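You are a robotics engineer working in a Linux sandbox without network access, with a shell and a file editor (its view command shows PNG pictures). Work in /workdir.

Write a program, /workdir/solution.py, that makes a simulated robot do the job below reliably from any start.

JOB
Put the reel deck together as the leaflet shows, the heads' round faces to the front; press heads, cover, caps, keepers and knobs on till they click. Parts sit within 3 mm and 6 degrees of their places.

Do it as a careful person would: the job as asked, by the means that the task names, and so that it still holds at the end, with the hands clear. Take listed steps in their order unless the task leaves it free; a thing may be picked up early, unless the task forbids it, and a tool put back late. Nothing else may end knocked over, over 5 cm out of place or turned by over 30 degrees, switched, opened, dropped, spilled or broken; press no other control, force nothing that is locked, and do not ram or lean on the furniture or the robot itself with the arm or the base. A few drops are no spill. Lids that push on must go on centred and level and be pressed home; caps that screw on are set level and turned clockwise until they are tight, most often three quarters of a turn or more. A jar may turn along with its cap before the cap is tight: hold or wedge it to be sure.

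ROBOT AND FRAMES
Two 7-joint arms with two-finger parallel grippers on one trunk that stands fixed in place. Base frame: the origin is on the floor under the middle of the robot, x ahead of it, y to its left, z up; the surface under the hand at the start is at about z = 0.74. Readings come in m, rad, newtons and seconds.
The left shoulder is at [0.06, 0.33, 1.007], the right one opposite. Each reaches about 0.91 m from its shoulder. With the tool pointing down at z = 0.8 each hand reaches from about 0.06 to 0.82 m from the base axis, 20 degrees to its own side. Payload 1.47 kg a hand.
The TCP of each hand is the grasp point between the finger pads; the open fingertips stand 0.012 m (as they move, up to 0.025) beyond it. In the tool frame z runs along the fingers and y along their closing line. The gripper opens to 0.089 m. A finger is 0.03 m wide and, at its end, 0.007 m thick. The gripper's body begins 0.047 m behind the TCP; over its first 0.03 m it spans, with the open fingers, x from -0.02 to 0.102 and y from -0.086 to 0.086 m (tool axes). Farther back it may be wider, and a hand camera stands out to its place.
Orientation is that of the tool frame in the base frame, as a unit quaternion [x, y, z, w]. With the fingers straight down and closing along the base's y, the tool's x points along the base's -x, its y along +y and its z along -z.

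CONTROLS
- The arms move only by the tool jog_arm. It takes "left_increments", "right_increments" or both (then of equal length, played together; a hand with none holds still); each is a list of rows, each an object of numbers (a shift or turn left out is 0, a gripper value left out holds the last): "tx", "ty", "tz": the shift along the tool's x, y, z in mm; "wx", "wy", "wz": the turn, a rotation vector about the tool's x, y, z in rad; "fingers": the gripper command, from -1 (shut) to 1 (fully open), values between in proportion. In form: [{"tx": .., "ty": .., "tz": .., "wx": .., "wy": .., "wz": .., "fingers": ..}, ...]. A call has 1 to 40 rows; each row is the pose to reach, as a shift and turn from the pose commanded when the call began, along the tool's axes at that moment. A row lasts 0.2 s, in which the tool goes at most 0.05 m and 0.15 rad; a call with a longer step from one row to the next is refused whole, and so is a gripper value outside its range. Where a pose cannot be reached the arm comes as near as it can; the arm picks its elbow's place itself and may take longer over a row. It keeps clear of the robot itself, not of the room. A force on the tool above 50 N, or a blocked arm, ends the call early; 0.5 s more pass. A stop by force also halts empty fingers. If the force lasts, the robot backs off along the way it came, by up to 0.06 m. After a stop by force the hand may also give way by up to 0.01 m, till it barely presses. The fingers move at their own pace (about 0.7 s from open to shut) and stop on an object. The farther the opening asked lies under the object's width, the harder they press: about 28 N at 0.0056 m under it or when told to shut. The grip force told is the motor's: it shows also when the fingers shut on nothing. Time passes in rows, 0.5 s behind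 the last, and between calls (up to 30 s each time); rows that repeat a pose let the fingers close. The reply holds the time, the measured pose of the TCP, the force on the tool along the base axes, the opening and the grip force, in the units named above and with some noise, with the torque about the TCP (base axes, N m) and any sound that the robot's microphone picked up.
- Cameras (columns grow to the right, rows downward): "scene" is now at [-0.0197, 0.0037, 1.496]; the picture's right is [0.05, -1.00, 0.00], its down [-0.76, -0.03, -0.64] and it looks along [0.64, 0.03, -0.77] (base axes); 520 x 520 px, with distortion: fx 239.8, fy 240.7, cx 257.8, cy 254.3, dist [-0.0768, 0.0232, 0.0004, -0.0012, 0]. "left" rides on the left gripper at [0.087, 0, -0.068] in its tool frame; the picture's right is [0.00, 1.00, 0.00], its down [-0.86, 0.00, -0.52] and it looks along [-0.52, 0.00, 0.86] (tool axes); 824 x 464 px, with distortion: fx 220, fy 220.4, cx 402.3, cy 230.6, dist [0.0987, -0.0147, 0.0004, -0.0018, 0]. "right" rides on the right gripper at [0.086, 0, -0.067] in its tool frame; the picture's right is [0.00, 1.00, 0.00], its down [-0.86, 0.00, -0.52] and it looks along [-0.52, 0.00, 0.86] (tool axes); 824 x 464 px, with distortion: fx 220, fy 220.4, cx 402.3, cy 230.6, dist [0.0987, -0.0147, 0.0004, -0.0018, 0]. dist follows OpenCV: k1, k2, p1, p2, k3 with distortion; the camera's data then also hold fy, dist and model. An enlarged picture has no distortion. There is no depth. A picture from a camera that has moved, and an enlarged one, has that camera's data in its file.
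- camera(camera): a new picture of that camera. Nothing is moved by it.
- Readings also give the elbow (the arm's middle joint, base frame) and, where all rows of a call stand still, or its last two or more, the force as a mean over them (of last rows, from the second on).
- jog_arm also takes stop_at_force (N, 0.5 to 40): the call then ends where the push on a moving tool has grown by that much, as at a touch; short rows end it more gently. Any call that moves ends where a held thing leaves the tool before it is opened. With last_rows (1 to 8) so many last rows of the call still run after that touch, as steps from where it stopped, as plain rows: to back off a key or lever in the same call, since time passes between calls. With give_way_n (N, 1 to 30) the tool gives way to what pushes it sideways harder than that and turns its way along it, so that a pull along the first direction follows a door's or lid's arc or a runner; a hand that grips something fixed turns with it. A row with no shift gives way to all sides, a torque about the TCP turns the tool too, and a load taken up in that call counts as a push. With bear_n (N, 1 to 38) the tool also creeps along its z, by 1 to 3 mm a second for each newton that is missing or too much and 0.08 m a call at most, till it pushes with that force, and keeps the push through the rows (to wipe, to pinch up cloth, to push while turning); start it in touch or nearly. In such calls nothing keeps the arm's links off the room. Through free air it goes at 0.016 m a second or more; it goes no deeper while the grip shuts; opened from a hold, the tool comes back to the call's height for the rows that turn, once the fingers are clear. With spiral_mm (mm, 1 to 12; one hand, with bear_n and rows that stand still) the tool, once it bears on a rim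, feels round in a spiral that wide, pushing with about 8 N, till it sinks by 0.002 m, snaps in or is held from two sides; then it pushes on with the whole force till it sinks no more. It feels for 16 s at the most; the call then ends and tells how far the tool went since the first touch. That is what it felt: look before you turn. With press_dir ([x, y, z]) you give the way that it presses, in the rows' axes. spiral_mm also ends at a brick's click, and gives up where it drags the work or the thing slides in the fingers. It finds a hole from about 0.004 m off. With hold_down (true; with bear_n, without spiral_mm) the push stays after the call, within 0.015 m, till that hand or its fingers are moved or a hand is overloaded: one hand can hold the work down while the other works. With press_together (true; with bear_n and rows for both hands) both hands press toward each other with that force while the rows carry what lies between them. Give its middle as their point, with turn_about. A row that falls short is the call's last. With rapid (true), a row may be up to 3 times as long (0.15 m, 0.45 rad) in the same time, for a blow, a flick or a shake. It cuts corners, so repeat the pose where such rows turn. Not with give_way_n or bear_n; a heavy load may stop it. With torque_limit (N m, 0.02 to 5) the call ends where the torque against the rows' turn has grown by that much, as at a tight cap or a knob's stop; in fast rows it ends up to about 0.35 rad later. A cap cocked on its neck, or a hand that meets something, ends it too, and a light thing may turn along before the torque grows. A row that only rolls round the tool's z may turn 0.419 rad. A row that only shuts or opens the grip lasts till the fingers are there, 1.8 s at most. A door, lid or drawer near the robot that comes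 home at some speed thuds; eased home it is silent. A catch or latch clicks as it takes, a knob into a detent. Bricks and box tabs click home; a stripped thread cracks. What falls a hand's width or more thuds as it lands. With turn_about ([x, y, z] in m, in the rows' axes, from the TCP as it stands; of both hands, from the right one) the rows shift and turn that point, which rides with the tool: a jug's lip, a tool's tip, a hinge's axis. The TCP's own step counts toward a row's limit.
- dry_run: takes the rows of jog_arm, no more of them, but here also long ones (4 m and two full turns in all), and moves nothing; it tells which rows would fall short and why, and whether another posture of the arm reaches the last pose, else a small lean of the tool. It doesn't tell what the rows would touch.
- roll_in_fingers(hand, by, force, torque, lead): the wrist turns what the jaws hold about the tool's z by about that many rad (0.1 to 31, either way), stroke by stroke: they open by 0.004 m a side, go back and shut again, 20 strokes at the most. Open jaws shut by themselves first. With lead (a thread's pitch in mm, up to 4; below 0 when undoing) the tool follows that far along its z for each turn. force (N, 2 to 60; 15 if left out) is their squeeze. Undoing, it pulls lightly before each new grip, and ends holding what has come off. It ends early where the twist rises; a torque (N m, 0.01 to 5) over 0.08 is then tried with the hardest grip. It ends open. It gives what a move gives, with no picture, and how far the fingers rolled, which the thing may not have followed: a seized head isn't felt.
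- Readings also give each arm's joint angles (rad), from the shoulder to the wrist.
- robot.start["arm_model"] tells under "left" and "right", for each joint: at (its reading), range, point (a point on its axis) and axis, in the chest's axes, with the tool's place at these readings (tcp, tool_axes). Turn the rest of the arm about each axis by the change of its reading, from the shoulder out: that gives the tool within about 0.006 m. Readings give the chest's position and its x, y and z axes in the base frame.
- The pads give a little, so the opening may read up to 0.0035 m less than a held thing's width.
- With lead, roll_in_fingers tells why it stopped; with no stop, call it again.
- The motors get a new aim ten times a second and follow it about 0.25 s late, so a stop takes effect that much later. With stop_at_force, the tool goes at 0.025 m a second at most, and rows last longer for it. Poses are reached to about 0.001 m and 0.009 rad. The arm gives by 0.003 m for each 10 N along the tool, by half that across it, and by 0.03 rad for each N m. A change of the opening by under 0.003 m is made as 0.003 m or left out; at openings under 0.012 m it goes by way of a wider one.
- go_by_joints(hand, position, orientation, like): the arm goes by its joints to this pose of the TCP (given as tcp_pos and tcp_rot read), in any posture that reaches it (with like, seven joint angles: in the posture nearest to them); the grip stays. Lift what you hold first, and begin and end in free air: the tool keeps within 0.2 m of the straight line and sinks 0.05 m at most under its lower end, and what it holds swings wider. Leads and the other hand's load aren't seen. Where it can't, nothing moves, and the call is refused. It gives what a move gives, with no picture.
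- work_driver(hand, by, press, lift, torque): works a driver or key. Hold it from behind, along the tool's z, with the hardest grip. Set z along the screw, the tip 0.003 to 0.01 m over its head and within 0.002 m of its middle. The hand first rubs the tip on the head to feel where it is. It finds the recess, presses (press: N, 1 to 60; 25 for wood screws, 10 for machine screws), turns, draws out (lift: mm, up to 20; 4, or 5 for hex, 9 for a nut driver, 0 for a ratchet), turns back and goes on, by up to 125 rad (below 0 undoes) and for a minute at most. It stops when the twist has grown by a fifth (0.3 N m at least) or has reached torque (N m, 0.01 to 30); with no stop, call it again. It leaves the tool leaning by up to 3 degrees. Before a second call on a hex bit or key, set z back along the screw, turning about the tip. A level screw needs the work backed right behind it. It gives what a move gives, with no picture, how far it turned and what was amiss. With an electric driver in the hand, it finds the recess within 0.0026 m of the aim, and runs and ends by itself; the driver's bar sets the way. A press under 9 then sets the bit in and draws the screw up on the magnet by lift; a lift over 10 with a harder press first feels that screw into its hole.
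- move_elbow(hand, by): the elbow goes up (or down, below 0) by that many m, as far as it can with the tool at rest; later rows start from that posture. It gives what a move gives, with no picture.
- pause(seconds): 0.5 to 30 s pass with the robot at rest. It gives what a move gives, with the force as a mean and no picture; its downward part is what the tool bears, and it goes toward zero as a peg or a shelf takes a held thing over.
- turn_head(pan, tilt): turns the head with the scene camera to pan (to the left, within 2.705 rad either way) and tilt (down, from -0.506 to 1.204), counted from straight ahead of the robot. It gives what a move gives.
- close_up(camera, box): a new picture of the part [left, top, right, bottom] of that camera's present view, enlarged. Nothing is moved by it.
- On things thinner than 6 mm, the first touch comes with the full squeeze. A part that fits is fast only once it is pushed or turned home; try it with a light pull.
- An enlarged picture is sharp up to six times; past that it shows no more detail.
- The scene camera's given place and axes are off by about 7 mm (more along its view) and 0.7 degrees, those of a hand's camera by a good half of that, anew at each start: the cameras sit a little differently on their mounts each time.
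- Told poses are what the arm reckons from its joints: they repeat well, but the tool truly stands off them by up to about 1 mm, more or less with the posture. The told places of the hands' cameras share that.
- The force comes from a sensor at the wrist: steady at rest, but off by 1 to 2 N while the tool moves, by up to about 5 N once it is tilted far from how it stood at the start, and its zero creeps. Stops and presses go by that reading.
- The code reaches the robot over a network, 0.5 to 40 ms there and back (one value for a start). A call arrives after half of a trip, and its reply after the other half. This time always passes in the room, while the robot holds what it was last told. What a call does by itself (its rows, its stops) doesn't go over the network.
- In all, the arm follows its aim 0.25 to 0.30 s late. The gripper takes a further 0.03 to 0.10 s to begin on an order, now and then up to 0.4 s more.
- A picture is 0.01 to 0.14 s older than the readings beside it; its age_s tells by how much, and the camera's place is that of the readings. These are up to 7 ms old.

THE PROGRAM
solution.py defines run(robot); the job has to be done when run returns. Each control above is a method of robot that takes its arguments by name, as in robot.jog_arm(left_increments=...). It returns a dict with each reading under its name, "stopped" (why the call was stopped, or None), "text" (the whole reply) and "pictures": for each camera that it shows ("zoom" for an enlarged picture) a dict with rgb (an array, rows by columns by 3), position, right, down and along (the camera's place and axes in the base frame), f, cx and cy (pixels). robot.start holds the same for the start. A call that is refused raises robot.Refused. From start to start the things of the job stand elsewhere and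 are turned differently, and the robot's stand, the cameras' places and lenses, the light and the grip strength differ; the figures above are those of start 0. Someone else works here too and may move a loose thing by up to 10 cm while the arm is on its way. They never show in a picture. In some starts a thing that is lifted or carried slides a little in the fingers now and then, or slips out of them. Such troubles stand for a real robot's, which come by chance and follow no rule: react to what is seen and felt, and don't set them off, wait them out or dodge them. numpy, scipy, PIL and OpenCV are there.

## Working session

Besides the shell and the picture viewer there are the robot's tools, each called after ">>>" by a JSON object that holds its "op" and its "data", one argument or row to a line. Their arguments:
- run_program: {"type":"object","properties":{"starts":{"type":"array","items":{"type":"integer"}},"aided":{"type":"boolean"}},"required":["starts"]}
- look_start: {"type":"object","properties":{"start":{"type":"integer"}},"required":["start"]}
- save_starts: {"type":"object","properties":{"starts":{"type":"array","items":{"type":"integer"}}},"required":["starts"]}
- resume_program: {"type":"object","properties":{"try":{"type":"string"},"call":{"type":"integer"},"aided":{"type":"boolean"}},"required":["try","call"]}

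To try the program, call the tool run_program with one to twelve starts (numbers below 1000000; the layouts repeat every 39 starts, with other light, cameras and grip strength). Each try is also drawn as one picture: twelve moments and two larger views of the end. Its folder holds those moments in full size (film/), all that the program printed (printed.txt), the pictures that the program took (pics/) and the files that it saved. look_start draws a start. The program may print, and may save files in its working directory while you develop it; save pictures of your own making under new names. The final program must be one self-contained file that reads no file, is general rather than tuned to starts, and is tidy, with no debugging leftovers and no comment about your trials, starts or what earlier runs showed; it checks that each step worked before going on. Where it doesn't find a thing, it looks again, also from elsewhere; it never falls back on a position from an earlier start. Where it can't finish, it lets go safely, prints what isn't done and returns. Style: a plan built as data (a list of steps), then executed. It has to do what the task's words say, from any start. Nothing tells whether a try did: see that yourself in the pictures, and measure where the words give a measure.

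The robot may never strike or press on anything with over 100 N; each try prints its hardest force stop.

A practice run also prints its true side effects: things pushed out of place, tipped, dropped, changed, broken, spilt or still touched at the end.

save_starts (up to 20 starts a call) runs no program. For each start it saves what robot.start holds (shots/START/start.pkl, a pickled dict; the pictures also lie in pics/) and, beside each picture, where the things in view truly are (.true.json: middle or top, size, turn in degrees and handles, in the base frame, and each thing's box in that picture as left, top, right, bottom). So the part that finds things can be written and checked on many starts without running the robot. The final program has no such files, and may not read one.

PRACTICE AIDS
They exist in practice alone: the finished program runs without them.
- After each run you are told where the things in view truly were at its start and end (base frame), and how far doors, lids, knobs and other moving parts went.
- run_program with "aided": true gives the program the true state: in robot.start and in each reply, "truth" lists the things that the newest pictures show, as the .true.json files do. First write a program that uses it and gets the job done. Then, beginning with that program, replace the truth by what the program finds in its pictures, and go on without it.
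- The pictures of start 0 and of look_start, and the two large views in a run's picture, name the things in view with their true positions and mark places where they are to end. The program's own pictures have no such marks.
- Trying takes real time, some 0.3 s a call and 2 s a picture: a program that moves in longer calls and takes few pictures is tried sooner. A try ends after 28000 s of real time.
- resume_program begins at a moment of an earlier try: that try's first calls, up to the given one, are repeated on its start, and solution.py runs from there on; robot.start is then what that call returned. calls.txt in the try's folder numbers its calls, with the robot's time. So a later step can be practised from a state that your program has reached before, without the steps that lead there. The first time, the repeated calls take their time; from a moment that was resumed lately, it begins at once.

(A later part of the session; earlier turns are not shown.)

>>> {"op": "run_program", "data": {
  "starts": [42,48,56,61],
  "aided": true
}}

```text
start 42: the program ran to its end; ended at 1076 s after 597 calls; force stops 0; side effects: none; picture: runs/026_start42/film.png
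truly, at the start (base frame, m): reel deck middle [0.702, -0.114, 0.792], turned -92.0 degrees; reel platter middle [0.771, 0.106, 0.755], turned 154.0 degrees; full reel middle [0.771, 0.253, 0.76], turned -51.0 degrees; guide roller middle [0.603, 0.112, 0.756], turned -61.0 degrees; reel platter middle [0.781, -0.33, 0.755], turned -88.0 degrees; empty reel middle [0.75, -0.467, 0.76], turned -88.0 degrees; guide roller middle [0.591, 0.205, 0.756], turned -23.0 degrees; pinch roller middle [0.545, 0.171, 0.756], turned -105.0 degrees; reel keeper middle [0.568, 0.263, 0.758], turned -134.0 degrees; black knob middle [0.63, 0.399, 0.749], turned -117.0 degrees; reel keeper middle [0.655, -0.438, 0.758], turned 177.0 degrees; black knob middle [0.654, 0.192, 0.758], turned -175.0 degrees; roller cap middle [0.594, 0.307, 0.755], turned 28.0 degrees; roller cap middle [0.599, 0.17, 0.755], turned -6.0 degrees; roller cap middle [0.631, 0.325, 0.755], turned 18.0 degrees; erase head middle [0.635, -0.509, 0.758], turned -168.0 degrees
truly, at the end (base frame, m): reel deck middle [0.702, -0.114, 0.792], turned -92.0 degrees; reel platter middle [0.747, -0.041, 0.803], turned 150.0 degrees; full reel middle [0.748, -0.041, 0.82], turned -81.0 degrees; guide roller middle [0.663, 0.012, 0.814], turned 85.0 degrees; reel platter middle [0.741, -0.191, 0.803], turned -95.0 degrees; empty reel middle [0.741, -0.191, 0.82], turned -40.0 degrees; guide roller middle [0.652, -0.236, 0.814], turned -172.0 degrees; pinch roller middle [0.615, -0.198, 0.814], turned -141.0 degrees; reel keeper middle [0.747, -0.041, 0.843], turned -22.0 degrees; black knob middle [0.606, -0.239, 0.807], turned 140.0 degrees; reel keeper middle [0.741, -0.191, 0.843], turned -17.0 degrees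; black knob middle [0.617, 0.014, 0.807], turned 132.0 degrees; roller cap middle [0.662, 0.012, 0.828], turned 163.0 degrees; roller cap middle [0.615, -0.198, 0.828], turned 173.0 degrees; roller cap middle [0.652, -0.236, 0.828], turned -177.0 degrees; erase head middle [0.646, -0.075, 0.81], turned -92.0 degrees
The reel deck is put together.

start 48: the program ran to its end; ended at 1168 s after 651 calls; force stops 0; side effects: none; picture: runs/026_start48/film.png
truly, at the start (base frame, m): reel deck middle [0.598, 0.005, 0.792], turned -91.0 degrees; reel platter middle [0.672, 0.221, 0.755], turned -93.0 degrees; full reel middle [0.643, 0.357, 0.76], turned -93.0 degrees; guide roller middle [0.493, 0.36, 0.756], turned 45.0 degrees; reel platter middle [0.658, -0.233, 0.755], turned 170.0 degrees; empty reel middle [0.65, -0.365, 0.76], turned -90.0 degrees; guide roller middle [0.598, 0.261, 0.756], turned 118.0 degrees; pinch roller middle [0.446, 0.32, 0.756], turned 99.0 degrees; reel keeper middle [0.592, 0.22, 0.758], turned -93.0 degrees; black knob middle [0.55, 0.32, 0.758], turned -100.0 degrees; reel keeper middle [0.46, -0.399, 0.758], turned -174.0 degrees; black knob middle [0.483, 0.465, 0.751], turned 179.0 degrees; roller cap middle [0.533, 0.226, 0.755], turned 113.0 degrees; roller cap middle [0.528, 0.265, 0.755], turned 59.0 degrees; roller cap middle [0.566, 0.454, 0.746], turned 110.0 degrees; erase head middle [0.528, -0.373, 0.758], turned 33.0 degrees
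truly, at the end (base frame, m): reel deck middle [0.598, 0.005, 0.792], turned -91.0 degrees; reel platter middle [0.641, 0.079, 0.803], turned 122.0 degrees; full reel middle [0.641, 0.079, 0.82], turned 108.0 degrees; guide roller middle [0.55, -0.118, 0.814], turned -109.0 degrees; reel platter middle [0.639, -0.071, 0.803], turned -123.0 degrees; empty reel middle [0.638, -0.071, 0.82], turned -173.0 degrees; guide roller middle [0.555, 0.129, 0.814], turned -13.0 degrees; pinch roller middle [0.513, -0.081, 0.814], turned -3.0 degrees; reel keeper middle [0.641, 0.079, 0.843], turned 130.0 degrees; black knob middle [0.51, 0.131, 0.807], turned 118.0 degrees; reel keeper middle [0.638, -0.071, 0.843], turned 90.0 degrees; black knob middle [0.505, -0.122, 0.807], turned -35.0 degrees; roller cap middle [0.513, -0.081, 0.828], turned 44.0 degrees; roller cap middle [0.555, 0.13, 0.828], turned 135.0 degrees; roller cap middle [0.55, -0.118, 0.828], turned 20.0 degrees; record head middle [0.54, 0.006, 0.81], turned -90.0 degrees
The reel deck is put together.

start 56: the program ran to its end; ended at 957 s after 552 calls; force stops 0; side effects: none; picture: runs/026_start56/film.png
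truly, at the start (base frame, m): reel deck middle [0.61, -0.1, 0.792], turned -90.0 degrees; reel platter middle [0.675, 0.112, 0.755], turned -40.0 degrees; full reel middle [0.667, 0.301, 0.76], turned 26.0 degrees; guide roller middle [0.502, 0.13, 0.756], turned 86.0 degrees; reel platter middle [0.685, -0.33, 0.755], turned -90.0 degrees; empty reel middle [0.639, -0.476, 0.76], turned 75.0 degrees; guide roller middle [0.505, 0.36, 0.75], turned 178.0 degrees; pinch roller middle [0.53, 0.191, 0.756], turned 178.0 degrees; reel keeper middle [0.451, 0.1, 0.758], turned 86.0 degrees; black knob middle [0.509, 0.247, 0.758], turned -86.0 degrees; reel keeper middle [0.609, -0.359, 0.758], turned -38.0 degrees; black knob middle [0.466, 0.272, 0.758], turned -77.0 degrees; roller cap middle [0.488, 0.167, 0.755], turned -44.0 degrees; roller cap middle [0.518, 0.299, 0.755], turned 34.0 degrees; roller cap middle [0.505, 0.088, 0.755], turned -150.0 degrees; erase head middle [0.504, -0.444, 0.758], turned 106.0 degrees
truly, at the end (base frame, m): reel deck middle [0.61, -0.1, 0.792], turned -90.0 degrees; reel platter middle [0.652, -0.025, 0.803], turned -49.0 degrees; full reel middle [0.652, -0.025, 0.82], turned 82.0 degrees; guide roller middle [0.565, 0.024, 0.814], turned -70.0 degrees; reel platter middle [0.652, -0.175, 0.803], turned 60.0 degrees; empty reel middle [0.652, -0.175, 0.82], turned -112.0 degrees; guide roller middle [0.565, -0.224, 0.814], turned 53.0 degrees; pinch roller middle [0.527, -0.188, 0.814], turned -105.0 degrees; reel keeper middle [0.652, -0.025, 0.843], turned -87.0 degrees; black knob middle [0.52, 0.024, 0.807], turned -3.0 degrees; reel keeper middle [0.652, -0.175, 0.843], turned -149.0 degrees; black knob middle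 [0.52, -0.229, 0.807], turned 12.0 degrees; roller cap middle [0.565, 0.024, 0.828], turned 100.0 degrees; roller cap middle [0.565, -0.224, 0.828], turned 145.0 degrees; roller cap middle [0.527, -0.188, 0.828], turned 164.0 degrees; erase head middle [0.552, -0.064, 0.81], turned -90.0 degrees
The reel deck is put together.

start 61: the program ran to its end; ended at 963 s after 578 calls; force stops 0; side effects: none; picture: runs/026_start61/film.png
truly, at the start (base frame, m): reel deck middle [0.61, 0.0, 0.792], turned -90.0 degrees; reel platter middle [0.661, 0.218, 0.755], turned -9.0 degrees; full reel middle [0.673, 0.364, 0.76], turned 110.0 degrees; guide roller middle [0.449, 0.373, 0.756], turned -68.0 degrees; reel platter middle [0.681, -0.233, 0.755], turned -90.0 degrees; empty reel middle [0.645, -0.368, 0.76], turned -90.0 degrees; guide roller middle [0.559, 0.26, 0.756], turned -71.0 degrees; pinch roller middle [0.517, 0.206, 0.756], turned 0.0 degrees; reel keeper middle [0.603, 0.222, 0.758], turned -91.0 degrees; black knob middle [0.447, 0.432, 0.758], turned -132.0 degrees; reel keeper middle [0.459, -0.352, 0.758], turned -169.0 degrees; black knob middle [0.551, 0.397, 0.758], turned -122.0 degrees; roller cap middle [0.489, 0.469, 0.746], turned 157.0 degrees; roller cap middle [0.464, 0.329, 0.755], turned 178.0 degrees; roller cap middle [0.565, 0.456, 0.747], turned -178.0 degrees; erase head middle [0.531, -0.4, 0.758], turned 44.0 degrees
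truly, at the end (base frame, m): reel deck middle [0.61, 0.0, 0.792], turned -90.0 degrees; reel platter middle [0.652, 0.075, 0.803], turned 14.0 degrees; full reel middle [0.652, 0.075, 0.82], turned 126.0 degrees; guide roller middle [0.565, -0.124, 0.814], turned -80.0 degrees; reel platter middle [0.652, -0.075, 0.803], turned -14.0 degrees; empty reel middle [0.652, -0.075, 0.82], turned 1.0 degrees; guide roller middle [0.565, 0.123, 0.814], turned -52.0 degrees; pinch roller middle [0.527, -0.088, 0.814], turned -91.0 degrees; reel keeper middle [0.652, 0.075, 0.843], turned -89.0 degrees; black knob middle [0.52, -0.129, 0.807], turned 126.0 degrees; reel keeper middle [0.652, -0.075, 0.843], turned 129.0 degrees; black knob middle [0.52, 0.124, 0.807], turned -119.0 degrees; roller cap middle [0.565, -0.124, 0.828], turned -158.0 degrees; roller cap middle [0.527, -0.088, 0.828], turned -112.0 degrees; roller cap middle [0.565, 0.124, 0.828], turned -150.0 degrees; erase head middle [0.552, 0.036, 0.81], turned -90.0 degrees
The reel deck is put together.
```

```bash
cd /workdir; python dig.py runs/026_start*
```

```text
## runs/026_start42
 S
erase hea: Pl[t9>t10] !!the fingers met something on their way to the er!! S Pr[t-29>t59]stop Pr[t0>t0] L.94/.68 f9.8 <snap> SP[-2.4,1.6,1.6]
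record he: Pr[t0>t0] L.02/.72 f8.6 <snap> SP[-0.6,1.2,0.1]
play head: Pr[t0>t0] L.51 SLID/.67 L.06/.65 f4.8 ps4.83 pr0.93 pr0.72 pr0.72
head cove: Pr[t0>t0] L.11/.57 f9.6 SP[-0.8,-0.0,-1.8] ps-1.86 <snap> pr-1.07
pinch rol: Pr[t0>t0] L.14/.60 f22.7 SP[-3.1,0.8,-0.7]
guide rol: Pl[t0>t0] L.90/.67 f22.6 SP[-1.4,0.5,-0.5]
guide rol: Pl[t30>t29] L.73/.57 f-0.4
roller ca: Pl[t19>t19] L.88/.48 f6.4 <snap> SP[-0.5,0.3,-0.3]
roller ca: Pl[t0>t0] L.78/.56 f7.9 <snap> SP[-1.2,-0.5,-0.5]
roller ca: Pl[t29>t29] L.83/.56 f6.8 <snap> SP[-0.5,-0.1,-0.4]
reel plat: Pl[t20>t19] L.13/.81 f46.4 SP[-1.4,0.9,-0.2]
reel plat: Pr[t10>t9] L.10/.66 f48.0 SP[-1.8,0.9,0.1]
full reel: Pl[t19>t19] L.90/.48 f1.5
empty ree: Pr[t0>t0] L.08/.66 f34.8 SP[-1.4,-0.2,-0.0]
reel keep: Pl[t20>t19] L.03 f10.4 <snap> SP[-1.1,1.1,-0.6]
reel keep: Pr[t0>t0] L.00/.63 f11.5 <snap> SP[-2.5,0.6,-1.0]
black kno: Pl[t0>t0] L.06/.58 f1.0 <snap> ps-0.59
black kno: Pl[t59>t-19]stop Pl[t-7>t59]stop Pl[t-16>t50]stop Pr[t0>t0] L.07/.62 f10.7 <snap> SP[-0.3,0.6,-0.2]
## runs/026_start48
 S
erase hea: Pr[t-27>t59]stop !!the held thing left the tool; the commanded pose!! S Pr[t-39>t50]stop nocarry ref ref Pr[t0>t0] L.07/.66 f7.7 <snap> SP[0.9,1.6,0.5]
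record he: Pr[t-7>t-10]stop Pr[t-26>t59]stop Pr[t0>t0] L.61 SLID/.73 f6.7 <snap> SP[1.2,1.0,-1.3]
play head: Pr[t0>t0] L.07/.66 f7.3 <snap> SP[1.5,0.5,0.2]
head cove: Pr[t0>t0] L.13/.61 f9.5 SP[1.6,1.7,-1.0] ps-1.19 <snap> pr-1.07
pinch rol: Pl[t0>t0] L.18/.58 f22.9 SP[0.4,0.8,-0.1]
guide rol: Pl[t0>t0] L.81 SLID/.63 f-1.2
guide rol: Pl[t0>t0] L.76 SLID/.67 f-0.5
roller ca: Pl[t0>t0] L.72/.71 f0.7 <snap> ps-0.21
roller ca: Pl[t0>t0] !!the held thing left the tool; the commanded pose!! S pin0.28 Pl[t0>t0] L.81/.48 f0.8 <snap> ps-0.39
roller ca: Pl[t0>t0] !!the roller cap is not properly between the finge!! S Pl[t0>t0] L.74/.62 f1.1 <snap> ps-0.01
reel plat: Pl[t0>t0] L.05/.64 f45.0 SP[2.5,-0.2,-0.6]
reel plat: Pr[t0>t0] L.15/.74 f0.3
full reel: Pl[t0>t0] L.01/.55 f34.9 SP[2.8,-0.1,0.1]
empty ree: Pr[t0>t0] L.04/.52 f35.3 SP[2.0,0.1,0.1]
reel keep: Pl[t0>t0] L.85/.65 f9.1 <snap> SP[2.4,0.7,0.1]
reel keep: Pr[t0>t0] L.85/.56 f7.4 <snap> SP[1.6,1.1,-0.3]
black kno: Pl[t0>t0] L.14/.62 f10.8 <snap> SP[-0.2,0.6,0.0]
black kno: Pl[t-16>t50]stop nocarry ref ref Pl[t0>t0] L.03/.69 f0.5 <snap> ps-0.90
## runs/026_start56
 S
erase hea: Pr[t49>t-39]stop Pr[t0>t0] L.11/.65 f6.7 <snap> SP[1.4,0.5,0.1]
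record he: Pr[t0>t0] L.98/.73 f6.2 <snap> SP[1.5,0.5,-0.3]
play head: Pr[t0>t0] L.99/.73 f6.5 <snap> SP[1.0,0.3,-0.1]
head cove: Pr[t4>t0]stop Pr[t0>t0] L.13/.60 f0.0 ps-0.79 <snap> pr-2.08
pinch rol: Pl[t0>t0] L.14/.57 f22.2 SP[-0.3,-0.1,-0.2]
guide rol: Pl[t0>t0] Pl[t0>t0] L.08/.58 f-0.3
guide rol: Pl[t-9>t59]stop nocarry ref Pl[t10>t9] L.83/.63 f-0.6
roller ca: Pl[t0>t0] L.99/.41 f1.0 <snap> ps-0.40
roller ca: Pl[t0>t0] L.96/.64 f0.9 <snap> ps-0.29
roller ca: Pl[t-19>t-20] L.84/.63 f0.7 <snap> ps-0.40
reel plat: Pl[t0>t0] L.03/.73 f0.1
reel plat: Pr[t0>t0] L.10/.65 f33.4 SP[0.2,-1.2,0.3]
full reel: Pl[t0>t0] L.91/.53 f-0.0
empty ree: Pr[t0>t0] L.09/.70 f35.6 SP[1.7,-0.7,-0.3]
reel keep: Pl[t0>t0] L.91/.56 f1.4 <snap> ps-0.20
reel keep: Pr[t0>t0] L.90/.61 f1.0 <snap> ps-0.40
black kno: Pl[t0>t0] L.15/.45 f10.6 SP[-0.3,-0.1,0.8] <snap> ps-0.88
black kno: Pl[t-10>t-10] L.16/.58 f9.9 SP[1.1,-0.2,0.6] <snap> ps-0.47
## runs/026_start61
 S
erase hea: Pr[t-29>t59]stop nocarry ref ref Pr[t0>t0] L.01/.68 f7.5 <snap> SP[-0.7,-0.5,0.6]
record he: Pr[t0>t0] L.98/.68 f7.5 <snap> SP[-1.7,-1.0,0.5]
play head: Pr[t0>t0] L.99/.72 f8.3 <snap> SP[-0.6,0.1,-0.3]
head cove: Pr[t-4>t0]stop Pr[t0>t0] L.11/.50 f10.0 SP[-0.2,-0.4,0.0] ps-0.58 <snap> pr-0.67
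pinch rol: Pl[t0>t0] L.19/.57 f-0.3
guide rol: Pl[t0>t0] L.01/.58 f21.8 SP[-0.9,0.2,-0.4]
guide rol: Pl[t0>t0] L.79/.63 f22.5 SP[-0.5,1.4,-0.5]
roller ca: Pl[t0>t0] L.81/.59 f7.7 <snap> SP[-1.9,-0.5,-0.9]
roller ca: Pl[t-9>t59]stop Pl[t0>t0] L.89/.54 f8.2 <snap> SP[-1.0,1.1,-0.5]
roller ca: Pl[t60>t-9]stop Pl[t-10>t59]stop Pl[t0>t0] L.82/.61 f8.0 <snap> SP[-0.6,1.0,-0.7]
reel plat: Pl[t0>t0] L.05/.66 f0.3
reel plat: Pr[t0>t0] L.13/.71 f0.4
full reel: Pl[t0>t0] L.01/.57 f0.3
empty ree: Pr[t0>t0] L.03 f-0.2
reel keep: Pl[t0>t0] L.87/.65 f10.8 SP[-0.8,0.1,1.1] <snap> ps-0.29
reel keep: Pr[t0>t0] L.81/.79 f1.1 <snap> ps-0.40
black kno: Pl[t0>t0] L.13/.59 f11.7 <snap> SP[-1.4,1.1,-0.5]
black kno: Pl[t0>t0] L.09/.45 f10.4 <snap> SP[0.2,0.6,-0.5]
```

View /workdir/runs/026_start42/film.png

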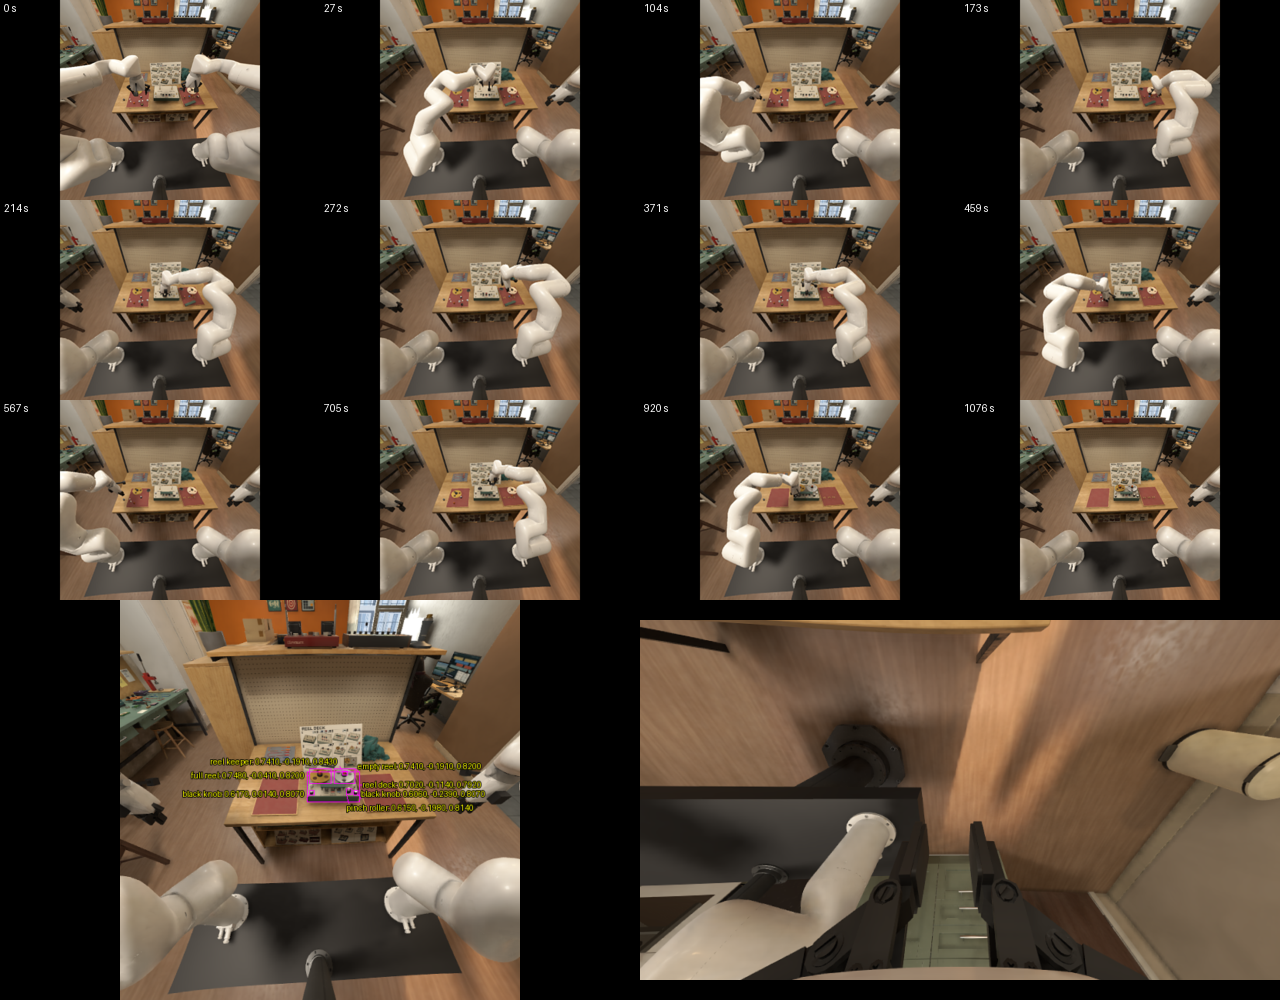

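```bash
cd /workdir; cat seg.py; python seg.py 026_start42 3 60 2>&1 | cut -c1-260
```

```text
import sys,re
# seg.py run step [maxlines]
L=open(f'runs/{sys.argv[1]}/log.txt').read().split('=====')[int(sys.argv[2])].split('\n'); n=int(sys.argv[3]) if len(sys.argv)>3 else 60; k=int(sys.argv[4]) if len(sys.argv)>4 else 0
out=[]
for l in L:
    if l.startswith('      ') or 'pic scene' in l: continue
    l=re.sub(r' q \[.*?\]','',l); l=l.replace(', ',',').replace('   #','#').replace('the commanded pose is now the measured one','')
    out.append(l[:230])
print('\n'.join(out[k:k+n]))
 play head (-57,-36,0.7) cpu 180
rss 431
#134 271.3 jog r  [644.3,-112.9,893.4] F [0.4,0.5,0.7] w26.0 
#135 272.5 go_ r  [630.8,-337.6,893.6] F [0.3,0.3,1.2] w26.0 
#136 273.4 jog r  [631.1,-336.7,862.8] F [-0.2,0.1,1.2] w26.0 
#137 274.2 jog r  [631.2,-336.8,863.3] F [-0.3,0.0,1.1] w26.0 
#138 pic right
guesses 0.92/1 0.91/1 0.76/0 0.76/0 0.68/0 0.68/0
study 0.92 1.96 [628.35,-391.25,764.59] [-0.36,-1.39,1.59] sup 0.75 clash False 
plan right (628,-391,786 y-88 t0) -> (643,-148,831 y-92 t0) hold [0.0,-0.0,35.49] lift 0.00 True
#139 278.5 jog r  [628.6,-390.2,821.7] F [-0.2,0.5,1.2] w26.0 
#140 280.1 jog r  [628.3,-391.1,821.7] F [0.0,0.4,1.1] w26.0 
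#141 pic right
hover 0.79 0.61 [0.29,0.05,0.1] [0.0,0.0,-0.18]
#142 281.2 jog r  [628.9,-391.3,806.4] F [0.4,0.3,1.0] w26.0 
#143 283.4 jog r stop_a=5 [628.9,-391.2,786.0] F [0.0,0.1,0.8] w26.0 
at grasp [0.26,0.0,-0.17]
#144 284.4 jog r  [628.9,-391.2,786.1] F [-0.3,0.2,0.9] w17.9 
#145 285.4 jog r  [628.4,-391.6,806.3] F [-0.2,0.2,0.4] w17.9 
carry 14 [816.0,816.0,816.0,816.0,816.0,848.0,876.0,884.0,884.0,884.0,884.0,879.0,879.0,879.0] 0.01
#146 289.4 jog r  [643.4,-148.1,858.4] F [-0.4,0.2,0.8] w17.9 
#147 290.2 jog r  [643.3,-148.9,858.2] F [-0.5,0.3,0.8] w17.9 
#148 pic right
load 0.51[-0.2,0.3,0.0]0 0.86[0.3,6.0,-3.0]0 0.84[0.2,2.0,0.9]0 SLID
held [-0.16,-0.0,35.41,-126.92,127.32,-0.18] 
edges 268
seat [-0.29,0.64,0.0] [-0.32,0.3,0.46,0.01,-0.03,-0.02] 0.67
carry 3 [873.0,873.0,873.0] 0.03
#149 292.3 jog r  [642.9,-154.0,860.4] F [0.0,0.4,0.8] w17.9 
#150 293.0 jog r  [643.2,-153.4,861.1] F [0.2,0.4,0.5] w17.9 
#151 pic right
load 1.06[0.1,0.0,0.0]0 0.91[0.1,-0.0,0.1]0 0.81[0.2,-0.1,-1.6]5 
held [-6.27,-0.06,38.38,-126.65,127.05,-0.77] 
edges 255
seat [-0.29,0.44,0.0] [-0.31,0.25,0.25,-0.05,0.03,-0.0] 0.65
#152 294.4 jog r  [643.1,-153.4,860.9] F [0.2,0.1,0.6] w17.9 
#153 296.2 jog r stop_a=4 [642.6,-153.5,846.7] F [0.0,0.7,0.7] w17.9 
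#154 298.3 jog r stop_a=4 [643.8,-153.4,839.0] F [-0.5,0.5,1.3] w17.9 stopped in row 8 (right hand): the force on the tool changed by as much as was asked; the commanded pose now lies on the row's lin
foot [0.79,0.16,4.83]
#155 299.9 jog r bear_n=20 give_w=4 [644.1,-153.2,839.0] F [-5.5,-1.2,18.9] w17.9 
pressed 4.83 0
#156 301.5 jog r  [644.3,-153.3,838.6] F [-0.2,0.4,0.8] w36.1 
#157 302.9 jog r  [641.9,-153.7,865.0] F [-0.3,0.2,1.1] w36.1 
#158 304.2 jog r  [642.1,-154.0,873.4] F [0.1,0.5,0.8] w0.0 
#159 305.2 jog r  [644.1,-148.6,858.5] F [-0.2,0.3,0.7] w0.0 
#160 306.1 jog r  [643.9,-147.5,857.4] F [0.0,0.2,0.8] w0.0 
#161 308.6 jog r stop_a=4 [643.8,-147.7,848.9] F [0.1,0.0,1.9] w0.0 stopped in row 10 (right hand): the force on the tool changed by as much as was asked; the commanded pose now lies on the row's li
#162 310.1 jog r bear_n=35 [646.1,-147.7,848.9] F [-13.6,-5.9,34.4] w0.0 
#163 310.9 jog r  [643.8,-146.6,862.2] F [-0.7,0.7,1.2] w0.0 
proud 0.93 2
#164 311.7 jog r  [643.6,-147.0,869.9] F [0.5,0.6,0.7] w0.0 
#165 312.6 jog r  [643.9,-148.4,853.5] F [-0.1,0.2,0.5] w0.0 
#166 314.6 jog r stop_a=4 [644.1,-148.4,848.8] F [0.4,0.6,1.5] w0.0 stopped in row 7 (right hand): the force on the tool changed by as much as was asked; the commanded pose now lies on the row's lin
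#167 316.1 jog r bear_n=35 [645.7,-148.5,848.7] F [-15.0,-6.3,34.8] w0.0 
#168 316.9 jog r  [643.8,-148.3,862.6] F [-0.3,-0.3,0.4] w0.0 
proud 0.72 2
#169 317.7 jog r  [643.6,-148.3,870.2] F [-0.1,0.4,0.7] w0.0 
#170 318.6 jog r  [641.9,-148.0,852.2] F [0.1,0.4,0.9] w0.0 
#171 319.6 jog r  [643.8,-147.9,854.4] F [-0.1,0.6,1.1] w0.0 
#172 321.6 jog r stop_a=4 [644.2,-148.1,848.6] F [0.5,0.1,1.7] w0.0 stopped in row 7 (right hand): the force on the tool changed by as much as was asked; the commanded pose now lies on the row's lin
```

```bash
cd /workdir; cat src/40_arm.py | sed -n 95,265p; cat src/30_parts.py
```

```text
class Camera:
    """Takes enlarged pictures; `fix` is the camera's true pose in its told one."""

    def __init__(self, rig, name):
        self.rig, self.name, self.fix, self.calibrated = rig, name, np.eye(4), False
        self.lens = rig.robot.start['pictures'].get(name) or rig.robot.camera(camera=name)['pictures'][name]
        self.size = np.array(self.lens['rgb'].shape[1::-1])
        self.white = (200, 200, 200)

    @staticmethod
    def told(shot):
        T = shift(*1000 * np.array(shot['position']))
        T[:3, :3] = Rotation.from_matrix(np.c_[shot['right'], shot['down'], shot['along']]).as_matrix()
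        return T

    def take(self, told, points):
        """A picture just wide enough for the points, from a camera told to be at a pose."""
        lens, local = self.lens, apply(inv(told @ self.fix), points)
        local[:, 2] = np.maximum(local[:, 2], 0.4 * np.linalg.norm(local[:, :2], axis=1))
        K = np.array([[lens['f'], 0, lens['cx']], [0, lens.get('fy', lens['f']), lens['cy']], [0, 0, 1]])
        uv = cv2.projectPoints(local, np.zeros(3), np.zeros(3), K, np.array(lens.get('dist', [0] * 5), float))[0][:, 0]
        uv = np.clip(uv, 0, self.size)
        half = self.size / 2 * np.clip((np.ptp(uv, axis=0) / self.size).max(), 1 / 6, 0.9)
        middle = np.clip((uv.min(0) + uv.max(0)) / 2, half, self.size - half)
        box = [int(round(v)) for v in (*middle - half, *middle + half)]
        shot = self.rig.call('close_up', camera=self.name, box=box)['pictures']['zoom']
        picture = Picture(shot['rgb'], shot['f'], (shot['cx'], shot['cy']), self.told(shot) @ self.fix, self.white)
        picture.told, picture.camera = self.told(shot), self
        return picture


class Setback(Exception):
    """Something didn't go as planned."""


class Arm:
    """One arm with its gripper and its camera; `deck` is where this arm finds the deck."""
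    GIVE = 0.63

    def __init__(self, rig, side):
        self.rig, self.side, self.sign = rig, side, 1 if side == 'left' else -1
        chest = shift(*1000 * np.array(rig.state['chest position']))
        chest[:3, :3] = np.array(rig.state['chest axes']).T
        self.chain = Chain(rig.state['arm_model'][side], chest)
        self.camera = Camera(rig, side)
        self.mount = inv(self.pose) @ Camera.told(self.camera.lens)
        self.home, self.aim, self.deck = placed(tool(0), [300, 550 * self.sign, 1050]), self.pose, None

    def reading(self, name):
        return np.array(self.rig.state[f'{self.side}_{name}'], float)

    @property
    def pose(self):
        T = shift(*1000 * self.reading('tcp_pos'))
        T[:3, :3] = Rotation.from_quat(self.reading('tcp_rot')).as_matrix()
        return T

    @property
    def joints(self):
        return self.reading('joint angles')

    @property
    def width(self):
        return 1000 * float(self.reading('width'))

    @property
    def parked(self):
        return apart(self.pose, self.home)[0] < 20

    def ease(self, goals, relief):
        """The strain of each goal; infinite where the arm gets there only just, or with its wrist too low."""
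        q, strain = self.chain.solve(goals)
        wrist = self.chain.forward(q)[1][:, 5, None] + around((0, 0, 0), 60)
        return np.where((strain < 2.5) & (wrist[..., 2] > relief.at(wrist)).all(1), strain, np.inf)

    def is_at(self, goal, tolerance=1.5):
        return max(apart(self.pose, goal)) < tolerance

    def command(self, control, goal, **arguments):
        """Orders a move and keeps track of the pose commanded; tells why the move was stopped, if it was."""
        stopped = self.rig.call(control, **arguments)['stopped']
        self.aim = goal if self.is_at(goal, 3) and not stopped else self.pose
        return stopped

    def jog(self, *path, step=45., rest=0, width=None, **options):
        """Moves straight from pose to pose; tells whether a force stopped it."""
        poses = [self.aim]
        for goal in path:
            far, turned_by = apart(poses[-1], goal)
            poses += between(poses[-1], goal, int(max(1, np.ceil(far / step), np.ceil(turned_by / 7.5))))
        poses = (poses[1:] or poses) + poses[-1:] * rest
        for some in np.array_split(poses, 1 + len(poses) // (40 if options else 23)):
            rows = [dict(zip(('tx', 'ty', 'tz', 'wx', 'wy', 'wz'), np.r_[T[:3, 3], np.radians(turn_of(T))].tolist()))
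                    for T in inv(self.aim) @ some]
            if width is not None:
                rows[0]['fingers'] = float(np.clip(width / 44.45 - 1, -1, 1))
            stopped = self.command('jog_arm', some[-1], **{f'{self.side}_increments': rows}, **options)
            if stopped and not options:
                raise Setback(stopped)
            if stopped:
                return True
        return False

    def reach(self, goal):
        """Moves to a pose, and corrects till it is reached closely."""
        for _ in range(3):
            self.jog(goal, rest=1)
            if self.is_at(goal, 0.9):
                return
            self.aim = self.pose
        if not self.is_at(goal, 2.5):
            raise Setback(f'the {self.side} hand does not get to its place')

    def feel_to(self, goal, force, step=1.5):
        """Moves slowly to a pose; tells whether it touched something on the way."""
        start, way = self.aim, unit((goal - self.aim)[:3, 3])
        touched = self.jog(goal, step=step, rest=1, stop_at_force=force)
        if touched:
            self.aim = shift(*way * (way @ (self.pose - start)[:3, 3])) @ start
        return touched

    def press(self, force, **options):
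        """Bears straight down. The arm gives under the load, so that the pose commanded stays below the true one."""
        if not self.jog(rest=4, bear_n=force, press_dir=(-self.aim[2, :3]).tolist(), **options):
            self.aim = shift(z=-self.GIVE * max(self.reading('force')[2], 0)) @ self.pose

    def swing_to(self, joints, legs=1):
        """Goes by the joints to a posture; in more and shorter legs where the robot finds no way."""
        for posture in np.linspace(self.joints, joints, legs + 1)[1:]:
            goal = self.chain.forward(posture[None])[0][0]
            try:
                stopped = self.command('go_by_joints', goal, hand=self.side, like=posture.tolist(),
                                       position=(goal[:3, 3] / 1000).tolist(),
                                       orientation=Rotation.from_matrix(goal[:3, :3]).as_quat().tolist())
            except Setback:
                if legs > 3:
                    raise
                return self.swing_to(joints, legs + 1)
            if stopped:
                raise Setback(stopped)

    def look(self, points):
        self.jog()
        picture = self.camera.take(self.pose @ self.mount, points)
        picture.hand = picture.told @ inv(self.mount)
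        picture.hidden_by = picture.own = [(fingers(self.width), picture.hand)]
        return picture

    def facing(self, point, distance, axes):
        """The tool's pose with these axes from which its camera sees a point well clear of the fingers."""
        eye = self.mount @ self.camera.fix @ turn(x=10) @ shift(z=distance)
        return placed(axes, point - axes[:3, :3] @ eye[:3, 3])


class Rig:
    """The robot, with its latest readings and the number of clicks that it has heard."""

    def __init__(self, robot):
        self.robot, self.state, self.clicks = robot, dict(robot.start), 0
        self.arms = [Arm(self, side) for side in ('left', 'right')]
        self.scene = Camera(self, 'scene')

    def call(self, control, **arguments):
        try:
            reply = getattr(self.robot, control)(**arguments)
        except self.robot.Refused as refusal:
            raise Setback(f'{control} was refused: {refusal}') from refusal
        self.state.update(reply)
        self.clicks += any(line.startswith('heard') and ('snap' in line or 'click' in line)
                           for line in reply['text'].splitlines())
        return reply


# ---------------------------------------------------------------- the kit and the deck

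TABLE, TRAY, DECK_TOP = 740., 749., 795.

# width and zone: across and along the part where it is gripped.
Part = namedtuple('Part', 'name shape height width zone round clicks')


def head(name, paint):
    outline = [(9, -10), (9, 10), (-3, 10), (-7.55, 5.75), (-9, 0), (-7.55, -5.75), (-3, -10)]
    shape = Shape(prism(oblong(7.4, 11.5), 0, 8.1, 'brass'), prism(outline, 8.1, 23.2, 'metal'),
                  prism(outline, 23.2, 28, paint))
    return Part(name, shape, 28, 20, (8, 28), False, True)


def reel(name, paint):
    shape = Shape(turned([(0, 0), (63.4, 0), (63.4, 0.9), (50, 0.9)], paint),
                  turned([(0, 10.1), (63.4, 10.1), (63.4, 11), (46, 11), (22, 11)], f'any any {paint} any'),
                  turned([(22, 11), (16.9, 11), (16.9, 22.7), (16.5, 23), (4.2, 23), (0, 23)], 'any hub hub hub black'))
    return Part(name, shape, 23, 34, (11, 23), True, False)


ERASE, RECORD, PLAY = head('erase head', 'black'), head('record head', 'red'), head('play head', 'blue')
FULL, EMPTY = reel('full reel', 'brass'), reel('empty reel', 'metal')
COVER = Part('head cover', Shape(prism(oblong(30.6, 139.8), 13, 21.7, 'green', 4), *[
    turned([(0, 0), (3.2, 0), (6.4, 0), (6.4, 13), (0, 13)], 'black green green green', (0, y)) for y in (-62, 62)]),
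    22, 32, (13, 22), False, True)
PINCH = Part('pinch roller', Shape(turned(
    [(0, 0), (3.2, 0), (6.6, 0), (13.4, 0), (14, 0.6), (14, 13.4), (13.4, 14), (6.6, 14), (3.2, 14), (0, 14)],
    'black brass black black black black black brass black')), 14, 28, (1, 13), True, False)
GUIDE = Part('guide roller', Shape(turned(
    [(0, 0), (3.2, 0), (10.5, 0), (11, 0.5), (11, 2), (9.4, 3.3), (9.4, 10.7), (11, 12), (11, 13.5), (10.5, 14),
     (3.2, 14), (0, 14)], 'black ' + 'metal ' * 9 + 'black')), 14, 22, (1, 13), True, False)
CAP = Part('roller cap', Shape(turned(
    [(0, 0), (3.2, 0), (7.5, 0), (7.5, 7.9), (7.05, 11.6), (6.15, 12.5), (0, 12.5)], 'any' + ' white' * 5)),
    12.5, 15, (0, 10), True, True)
PLATTER = Part('reel platter', Shape(turned(
    [(0, 0), (4.2, 0), (25.4, 0), (26, 0.6), (26, 10.2), (25.3, 11), (24.6, 11), (24.6, 12), (4.2, 12), (0, 12)],
    'any metal metal metal metal metal black black any')), 12, 52, (1, 10), True, False)
KEEPER = Part('reel keeper', Shape(turned(
    [(0, 0), (4.2, 0), (11, 0), (11, 11.9), (9.1, 17.8), (8, 19), (0, 19)], 'any' + ' orange' * 5)),
    19, 22, (0, 13), True, True)
KNOB = Part('black knob', Shape(turned(
    [(0, 0), (3.2, 0), (11.5, 0), (11.5, 10.6), (10.7, 17.5), (9.5, 18.8), (8.55, 19), (0, 19)],
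    'black ' * 6 + 'metal')), 19, 23, (0, 13), True, True)
KIT = (ERASE, RECORD, PLAY, COVER, PINCH, GUIDE, CAP, PLATTER, FULL, EMPTY, KEEPER, KNOB)
HEAD_FLATS = (0, 47, 90, 180, 270, 313)
HEADS, REELS, REVERSIBLE = (ERASE, RECORD, PLAY), (FULL, EMPTY), (PINCH, GUIDE)
PALE = (*HEADS, GUIDE, CAP, PLATTER)


def post(at, radius, height, base, base_height, paint):
    nose = 0.35 * radius
    return [turned([(0, 0), (base, 0), (base, base_height), (0, base_height)], paint, at),
            turned([(0, base_height), (radius, base_height), (radius, height - nose), (radius - nose, height),
                    (0, height)], 'metal', at)]


def bare_deck():
    """The deck about the middle of its plate; x runs to its back and y to its left."""
    solids = [prism(oblong(215, 292.7), 0, 0, 'white', 4), *post((-82, -88), 3, 35, 6, 12, 'brass'),
              turned([(0, 0), (3, 0), (3, 25.4), (2.4, 26), (0, 26)], 'metal', (-63, -88))]
    for y, paint in ((36, 'black'), (0, 'red'), (-36, 'blue')):
        solids += [prism(oblong(5.85, 20.75, (-73.5, y)), 0, 0, paint),
                   prism(oblong(17.7, 20.7, (-57, y)), 0, 8.7, 'black'),
                   prism(oblong(8.8, 12.75, (-57, y)), 8.7, 8.7, 'any')]
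    for side, knob in ((1, 124), (-1, -129)):
        solids += [*post((43, 75 * side), 4, 50, 9, 2, 'brass'), *post((-44, 124 * side), 3, 35, 6, 12, 'brass'),
                   *post((-57, 62 * side), 3, 30, 6, 18, 'metal'),
                   turned([(0, 3), (3, 3), (3, 14), (2, 15), (0, 15)], 'metal', (-89, knob))]
    return Shape(*solids)


DECK = bare_deck()
LEAFLET = Shape(prism(oblong(306, 408, (153, 0)), -1, 0, 'white', 16))
CASE = Shape(prism(oblong(220, 300), TABLE - DECK_TOP, -1.5, 'green', 8), prism(oblong(215, 292.7), -1.5, 0, 'white', 8))

# seat: where the part's foot ends, on the deck; entry: the height at which it meets its pin or socket.
Step = namedtuple('Step', 'part seat entry')
PLAN = [
    Step(ERASE, (-57, 36, 0.7), 8.7), Step(RECORD, (-57, 0, 0.7), 8.7), Step(PLAY, (-57, -36, 0.7), 8.7),
    Step(COVER, (-57, 0, 19.4), 30),
    Step(PINCH, (-82, -88, 12.3), 35), Step(GUIDE, (-44, 124, 12.3), 35), Step(GUIDE, (-44, -124, 12.3), 35),
    Step(CAP, (-82, -88, 26.8), 35), Step(CAP, (-44, 124, 26.8), 35), Step(CAP, (-44, -124, 26.8), 35),
    Step(PLATTER, (43, 75, 1.8), 50), Step(PLATTER, (43, -75, 1.8), 50),
    Step(FULL, (43, 75, 14), 50), Step(EMPTY, (43, -75, 14), 50),
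    Step(KEEPER, (43, 75, 38), 50), Step(KEEPER, (43, -75, 38), 50),
    Step(KNOB, (-89, 124, 3.2), 15), Step(KNOB, (-89, -129, 3.2), 15),
]
```

```bash
cd /workdir; cat pp.py; cat rr.py; grep -n "pic right" runs/026_start42/log.txt | sed -n 1,40p | tr '\n' ' '; ls runs/026_start42/pics | head -5; ls runs/026_start42/pics | wc -l; sed -n '154,157p' runs/026_start42/calls.txt | cut -c1-400; grep -n "#15[456] " runs/026_start42/log.txt | cut -c1-600
```

```text
# pp.py run step keys [scale] : pictures preceding log lines with these keys
import sys,re,glob,cv2,numpy as np
run,step,keys=sys.argv[1],[int(x) for x in sys.argv[2].split(',')],tuple(sys.argv[3].split(',')); sc=float(sys.argv[4]) if len(sys.argv)>4 else .45
pick=[int(x) for x in sys.argv[5].split(',')] if len(sys.argv)>5 else None
L=open(f'runs/{run}/log.txt').read().split('\n'); fs=sorted(glob.glob(f'runs/{run}/pics/*_zoom.png'),key=lambda f:int(f.split('/')[-1].split('_')[0]))
k=-1;st=0;ims=[];n=-1
for l in L:
    if re.match(r'   #\d+ pic',l): k+=1
    if l.startswith('====='): st+=1
    if st in step and l.startswith(keys):
        n+=1
        if pick and n not in pick: continue
        im=cv2.resize(np.clip(cv2.imread(fs[k])[::-1,::-1]*1.25,0,255).astype(np.uint8),None,fx=sc,fy=sc,interpolation=cv2.INTER_AREA); cv2.putText(im,'%d '%n+l[:30],(3,14),0,.45,(0,255,0),1); ims.append(im); print(n,fs[k].split('/')[-1],end='; ')
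cols=max(1,int(1500//ims[0].shape[1])); ims=ims[:cols*4]
h=max(i.shape[0] for i in ims); w=max(i.shape[1] for i in ims); M=np.zeros((h*((len(ims)+cols-1)//cols),w*min(cols,len(ims)),3),np.uint8)
for k,i in enumerate(ims): M[k//cols*h:k//cols*h+i.shape[0],k%cols*w:k%cols*w+i.shape[1]]=i
cv2.imwrite('v/a.png',M)
# helpers: pictures of a run with calibration from its log
exec(open('off.py').read())
import re,time
def log(*a): pass
def runpics(run):
    L=open(f'runs/{run}/log.txt').read().split('\n'); fs=sorted(glob.glob(f'runs/{run}/pics/*_zoom.png'),key=lambda f:int(f.split('/')[-1].split('_')[0]))
    out=[]; k=-1; st=0; fix={}; hand={}; wid={}
    for i,l in enumerate(L):
        if l.startswith('====='): st+=1
        m=re.match(r'cal (\w+) (\[.*?\])',l) or re.match(r'(scene) (\[.*?\])',l)
        if m and m[1] not in fix: fix[m[1]]=moved(np.eye(4),np.array(eval(m[2])))
        m=re.match(r'   #\d+ [\d.]+ \w+ (\w) .* w([\d.]+) q',l)
        if m: wid[m[1]]=float(m[2]); hand[m[1]]=np.array(eval(re.search(r'\[.*?\]',l)[0]))
        m=re.match(r'   #\d+ pic (\w+)',l)
        if m:
            k+=1; out.append(dict(file=fs[k],cam=m[1],step=st,next=L[i+1],after=L[i+1:i+40],width=wid.get(m[1][0]),pos=hand.get(m[1][0])))
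    return out,fix,L
MOUNT={}
def getpic(d,fix,white=None,start=None):
    p=json.load(open(d['file'][:-3]+'json')); p['rgb']=cv2.imread(d['file'])[:,:,::-1]; q=pic(p); q.pose=q.told@fix[d['cam']]
    if d['cam']!='scene':
        if (start,d['cam']) not in MOUNT: MOUNT[start,d['cam']]=[a for a in Rig(FakeRobot(start)).arms if a.side==d['cam']][0].mount
        q.hand=placed(q.told@inv(MOUNT[start,d['cam']]),d['pos']); q.own=[(fingers(d['width']),q.hand)]; q.hidden_by=list(q.own)
    if white is not None: q.white=np.float32(white)
    return q
def deck0(L):
    x=np.array(eval(re.match(r'survey (\[.*?\])',[l for l in L if l.startswith('survey')][0])[1])); return shift(*x[:3])@turn(*x[3:])
def turn_pose(v): return shift(*v[:3])@turn(*v[3:])
def hand_pics(run):
    st=int(run.split('start')[1]); P,fix,L=runpics(run)
    dl=[np.array(eval(l[5:])) for l in L if l.startswith('deck [')]
    D={s:turn_pose(x) for s,x in zip(('left','right'),dl)}
    cal=[getpic(d,fix,start=st%39) for d in P if d['step']==0 and d['cam']!='scene']
    W={'left':plate_colour(cal[:5],D['left']),'right':plate_colour(cal[5:10],D['right'])}
    return P,D,lambda d:getpic(d,fix,W[d['cam']],st%39)
34:   #32 pic right 37:   #35 pic right 40:   #38 pic right 43:   #41 pic right 46:   #44 pic right 123:   #72 pic right 127:   #75 pic right 132:   #78 pic right 149:   #91 pic right 157:   #96 pic right 168:   #104 pic right 187:   #115 pic right 195:   #120 pic right 205:   #127 pic right 224:   #138 pic right 230:   #141 pic right 240:   #148 pic right 248:   #151 pic right 287:   #179 pic right 291:   #182 pic right 296:   #185 pic right 306:   #192 pic right 349:   #221 pic right 360:   #229 pic right 609:   #387 pic right 615:   #390 pic right 625:   #397 pic right 683:   #433 pic right 689:   #436 pic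 right 699:   #443 pic right 757:   #480 pic right 765:   #485 pic right 776:   #493 pic right 903:   #579 pic right 915:   #588 pic right 000_left.json
000_left.png
000_right.json
000_right.png
000_scene.json
208
154 298.3 s jog_arm
155 299.9 s jog_arm
156 301.5 s jog_arm
157 302.9 s jog_arm
255:   #154 298.3 jog r stop_a=4 [643.8, -153.4, 839.0] F [-0.5, 0.5, 1.3] w17.9 q [0.2, 0.6, 0.1, 1.6, -0.1, 1.0, 2.0] stopped in row 8 (right hand): the force on the tool changed by as much as was asked; the commanded pose now lies on the row's lin
257:   #155 299.9 jog r bear_n=20 give_w=4 [644.1, -153.2, 839.0] F [-5.5, -1.2, 18.9] w17.9 q [0.2, 0.6, 0.1, 1.6, -0.1, 1.0, 2.0] 
259:   #156 301.5 jog r  [644.3, -153.3, 838.6] F [-0.2, 0.4, 0.8] w36.1 q [0.2, 0.6, 0.1, 1.6, -0.1, 1.0, 2.0] 
```

```bash
cd /workdir; python pp.py 026_start42 3,4 held 0.9; cp v/a.png v/b.png; python seg.py 026_start42 4 30 | cut -c1-220
```

```text
0 170_zoom.png; 1 173_zoom.png; 2 217_zoom.png;  head cover (-57,0,19.4) cpu 184
rss 431
#175 326.5 jog r  [643.9,-147.9,890.5] F [0.0,0.3,1.1] w38.1 
#176 328.7 go_ r  [535.0,-325.6,893.7] F [0.3,0.3,1.7] w38.1 
#177 330.5 jog r  [535.2,-326.7,887.7] F [-0.1,0.3,1.8] w38.1 
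#178 331.3 jog r  [535.2,-326.6,887.7] F [-0.1,0.3,1.8] w38.1 
#179 pic right
guesses 0.83/0 0.83/2 0.82/2 0.81/5 0.65/4 0.65/1
#180 333.7 jog r  [534.5,-391.3,889.0] F [-0.1,0.5,1.2] w38.1 
#181 334.4 jog r  [534.5,-391.5,888.9] F [0.0,0.6,1.2] w38.1 
#182 pic right
study 0.81 2.44 [532.34,-378.35,760.63] [-0.19,0.65,0.63] sup 0.45 clash False 
plan right (532,-378,785 y-68 t0) -> (645,-112,850 y-92 t0) hold [-0.0,0.0,36.04] lift 0.00 True
#183 336.7 jog r  [532.6,-377.6,813.1] F [-0.4,0.5,1.3] w38.1 
#184 337.4 jog r  [532.7,-377.9,813.5] F [-0.3,0.5,1.1] w38.1 
#185 pic right
hover 0.76 0.29 [-0.01,-0.26,0.08] [0.0,0.0,-0.09]
#186 338.7 jog r  [532.2,-378.8,798.6] F [-0.2,0.7,1.1] w38.1 
#187 340.4 jog r stop_a=5 [531.8,-378.8,784.7] F [0.1,0.6,0.9] w38.1 
at grasp [-0.53,-0.18,-0.34]
#188 341.4 jog r  [531.8,-378.8,784.8] F [0.1,0.7,1.2] w31.9 
#189 342.4 jog r  [531.7,-378.8,798.0] F [-0.2,0.4,0.5] w31.9 
carry 17 [817.0,817.0,817.0,817.0,827.0,839.0,854.0,854.0,874.0,874.0,874.0,874.0,879.0,885.0,885.0,885.0,880.0] 0.02
#190 346.8 jog r  [644.5,-111.9,879.2] F [0.0,0.3,0.8] w31.9 
#191 347.6 jog r  [644.6,-112.1,879.6] F [0.1,0.1,0.9] w31.9 
#192 pic right
load 1.11[0.3,0.2,0.0]0 1.08[0.3,1.9,0.6]0 1.08[0.3,1.8,0.6]0 
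held [0.08,-0.0,35.8,-127.21,-127.19,0.03] 
edges 387
seat [-0.14,0.31,0.0] [-0.16,0.1,0.29,-0.03,0.13,0.0] 0.57
```

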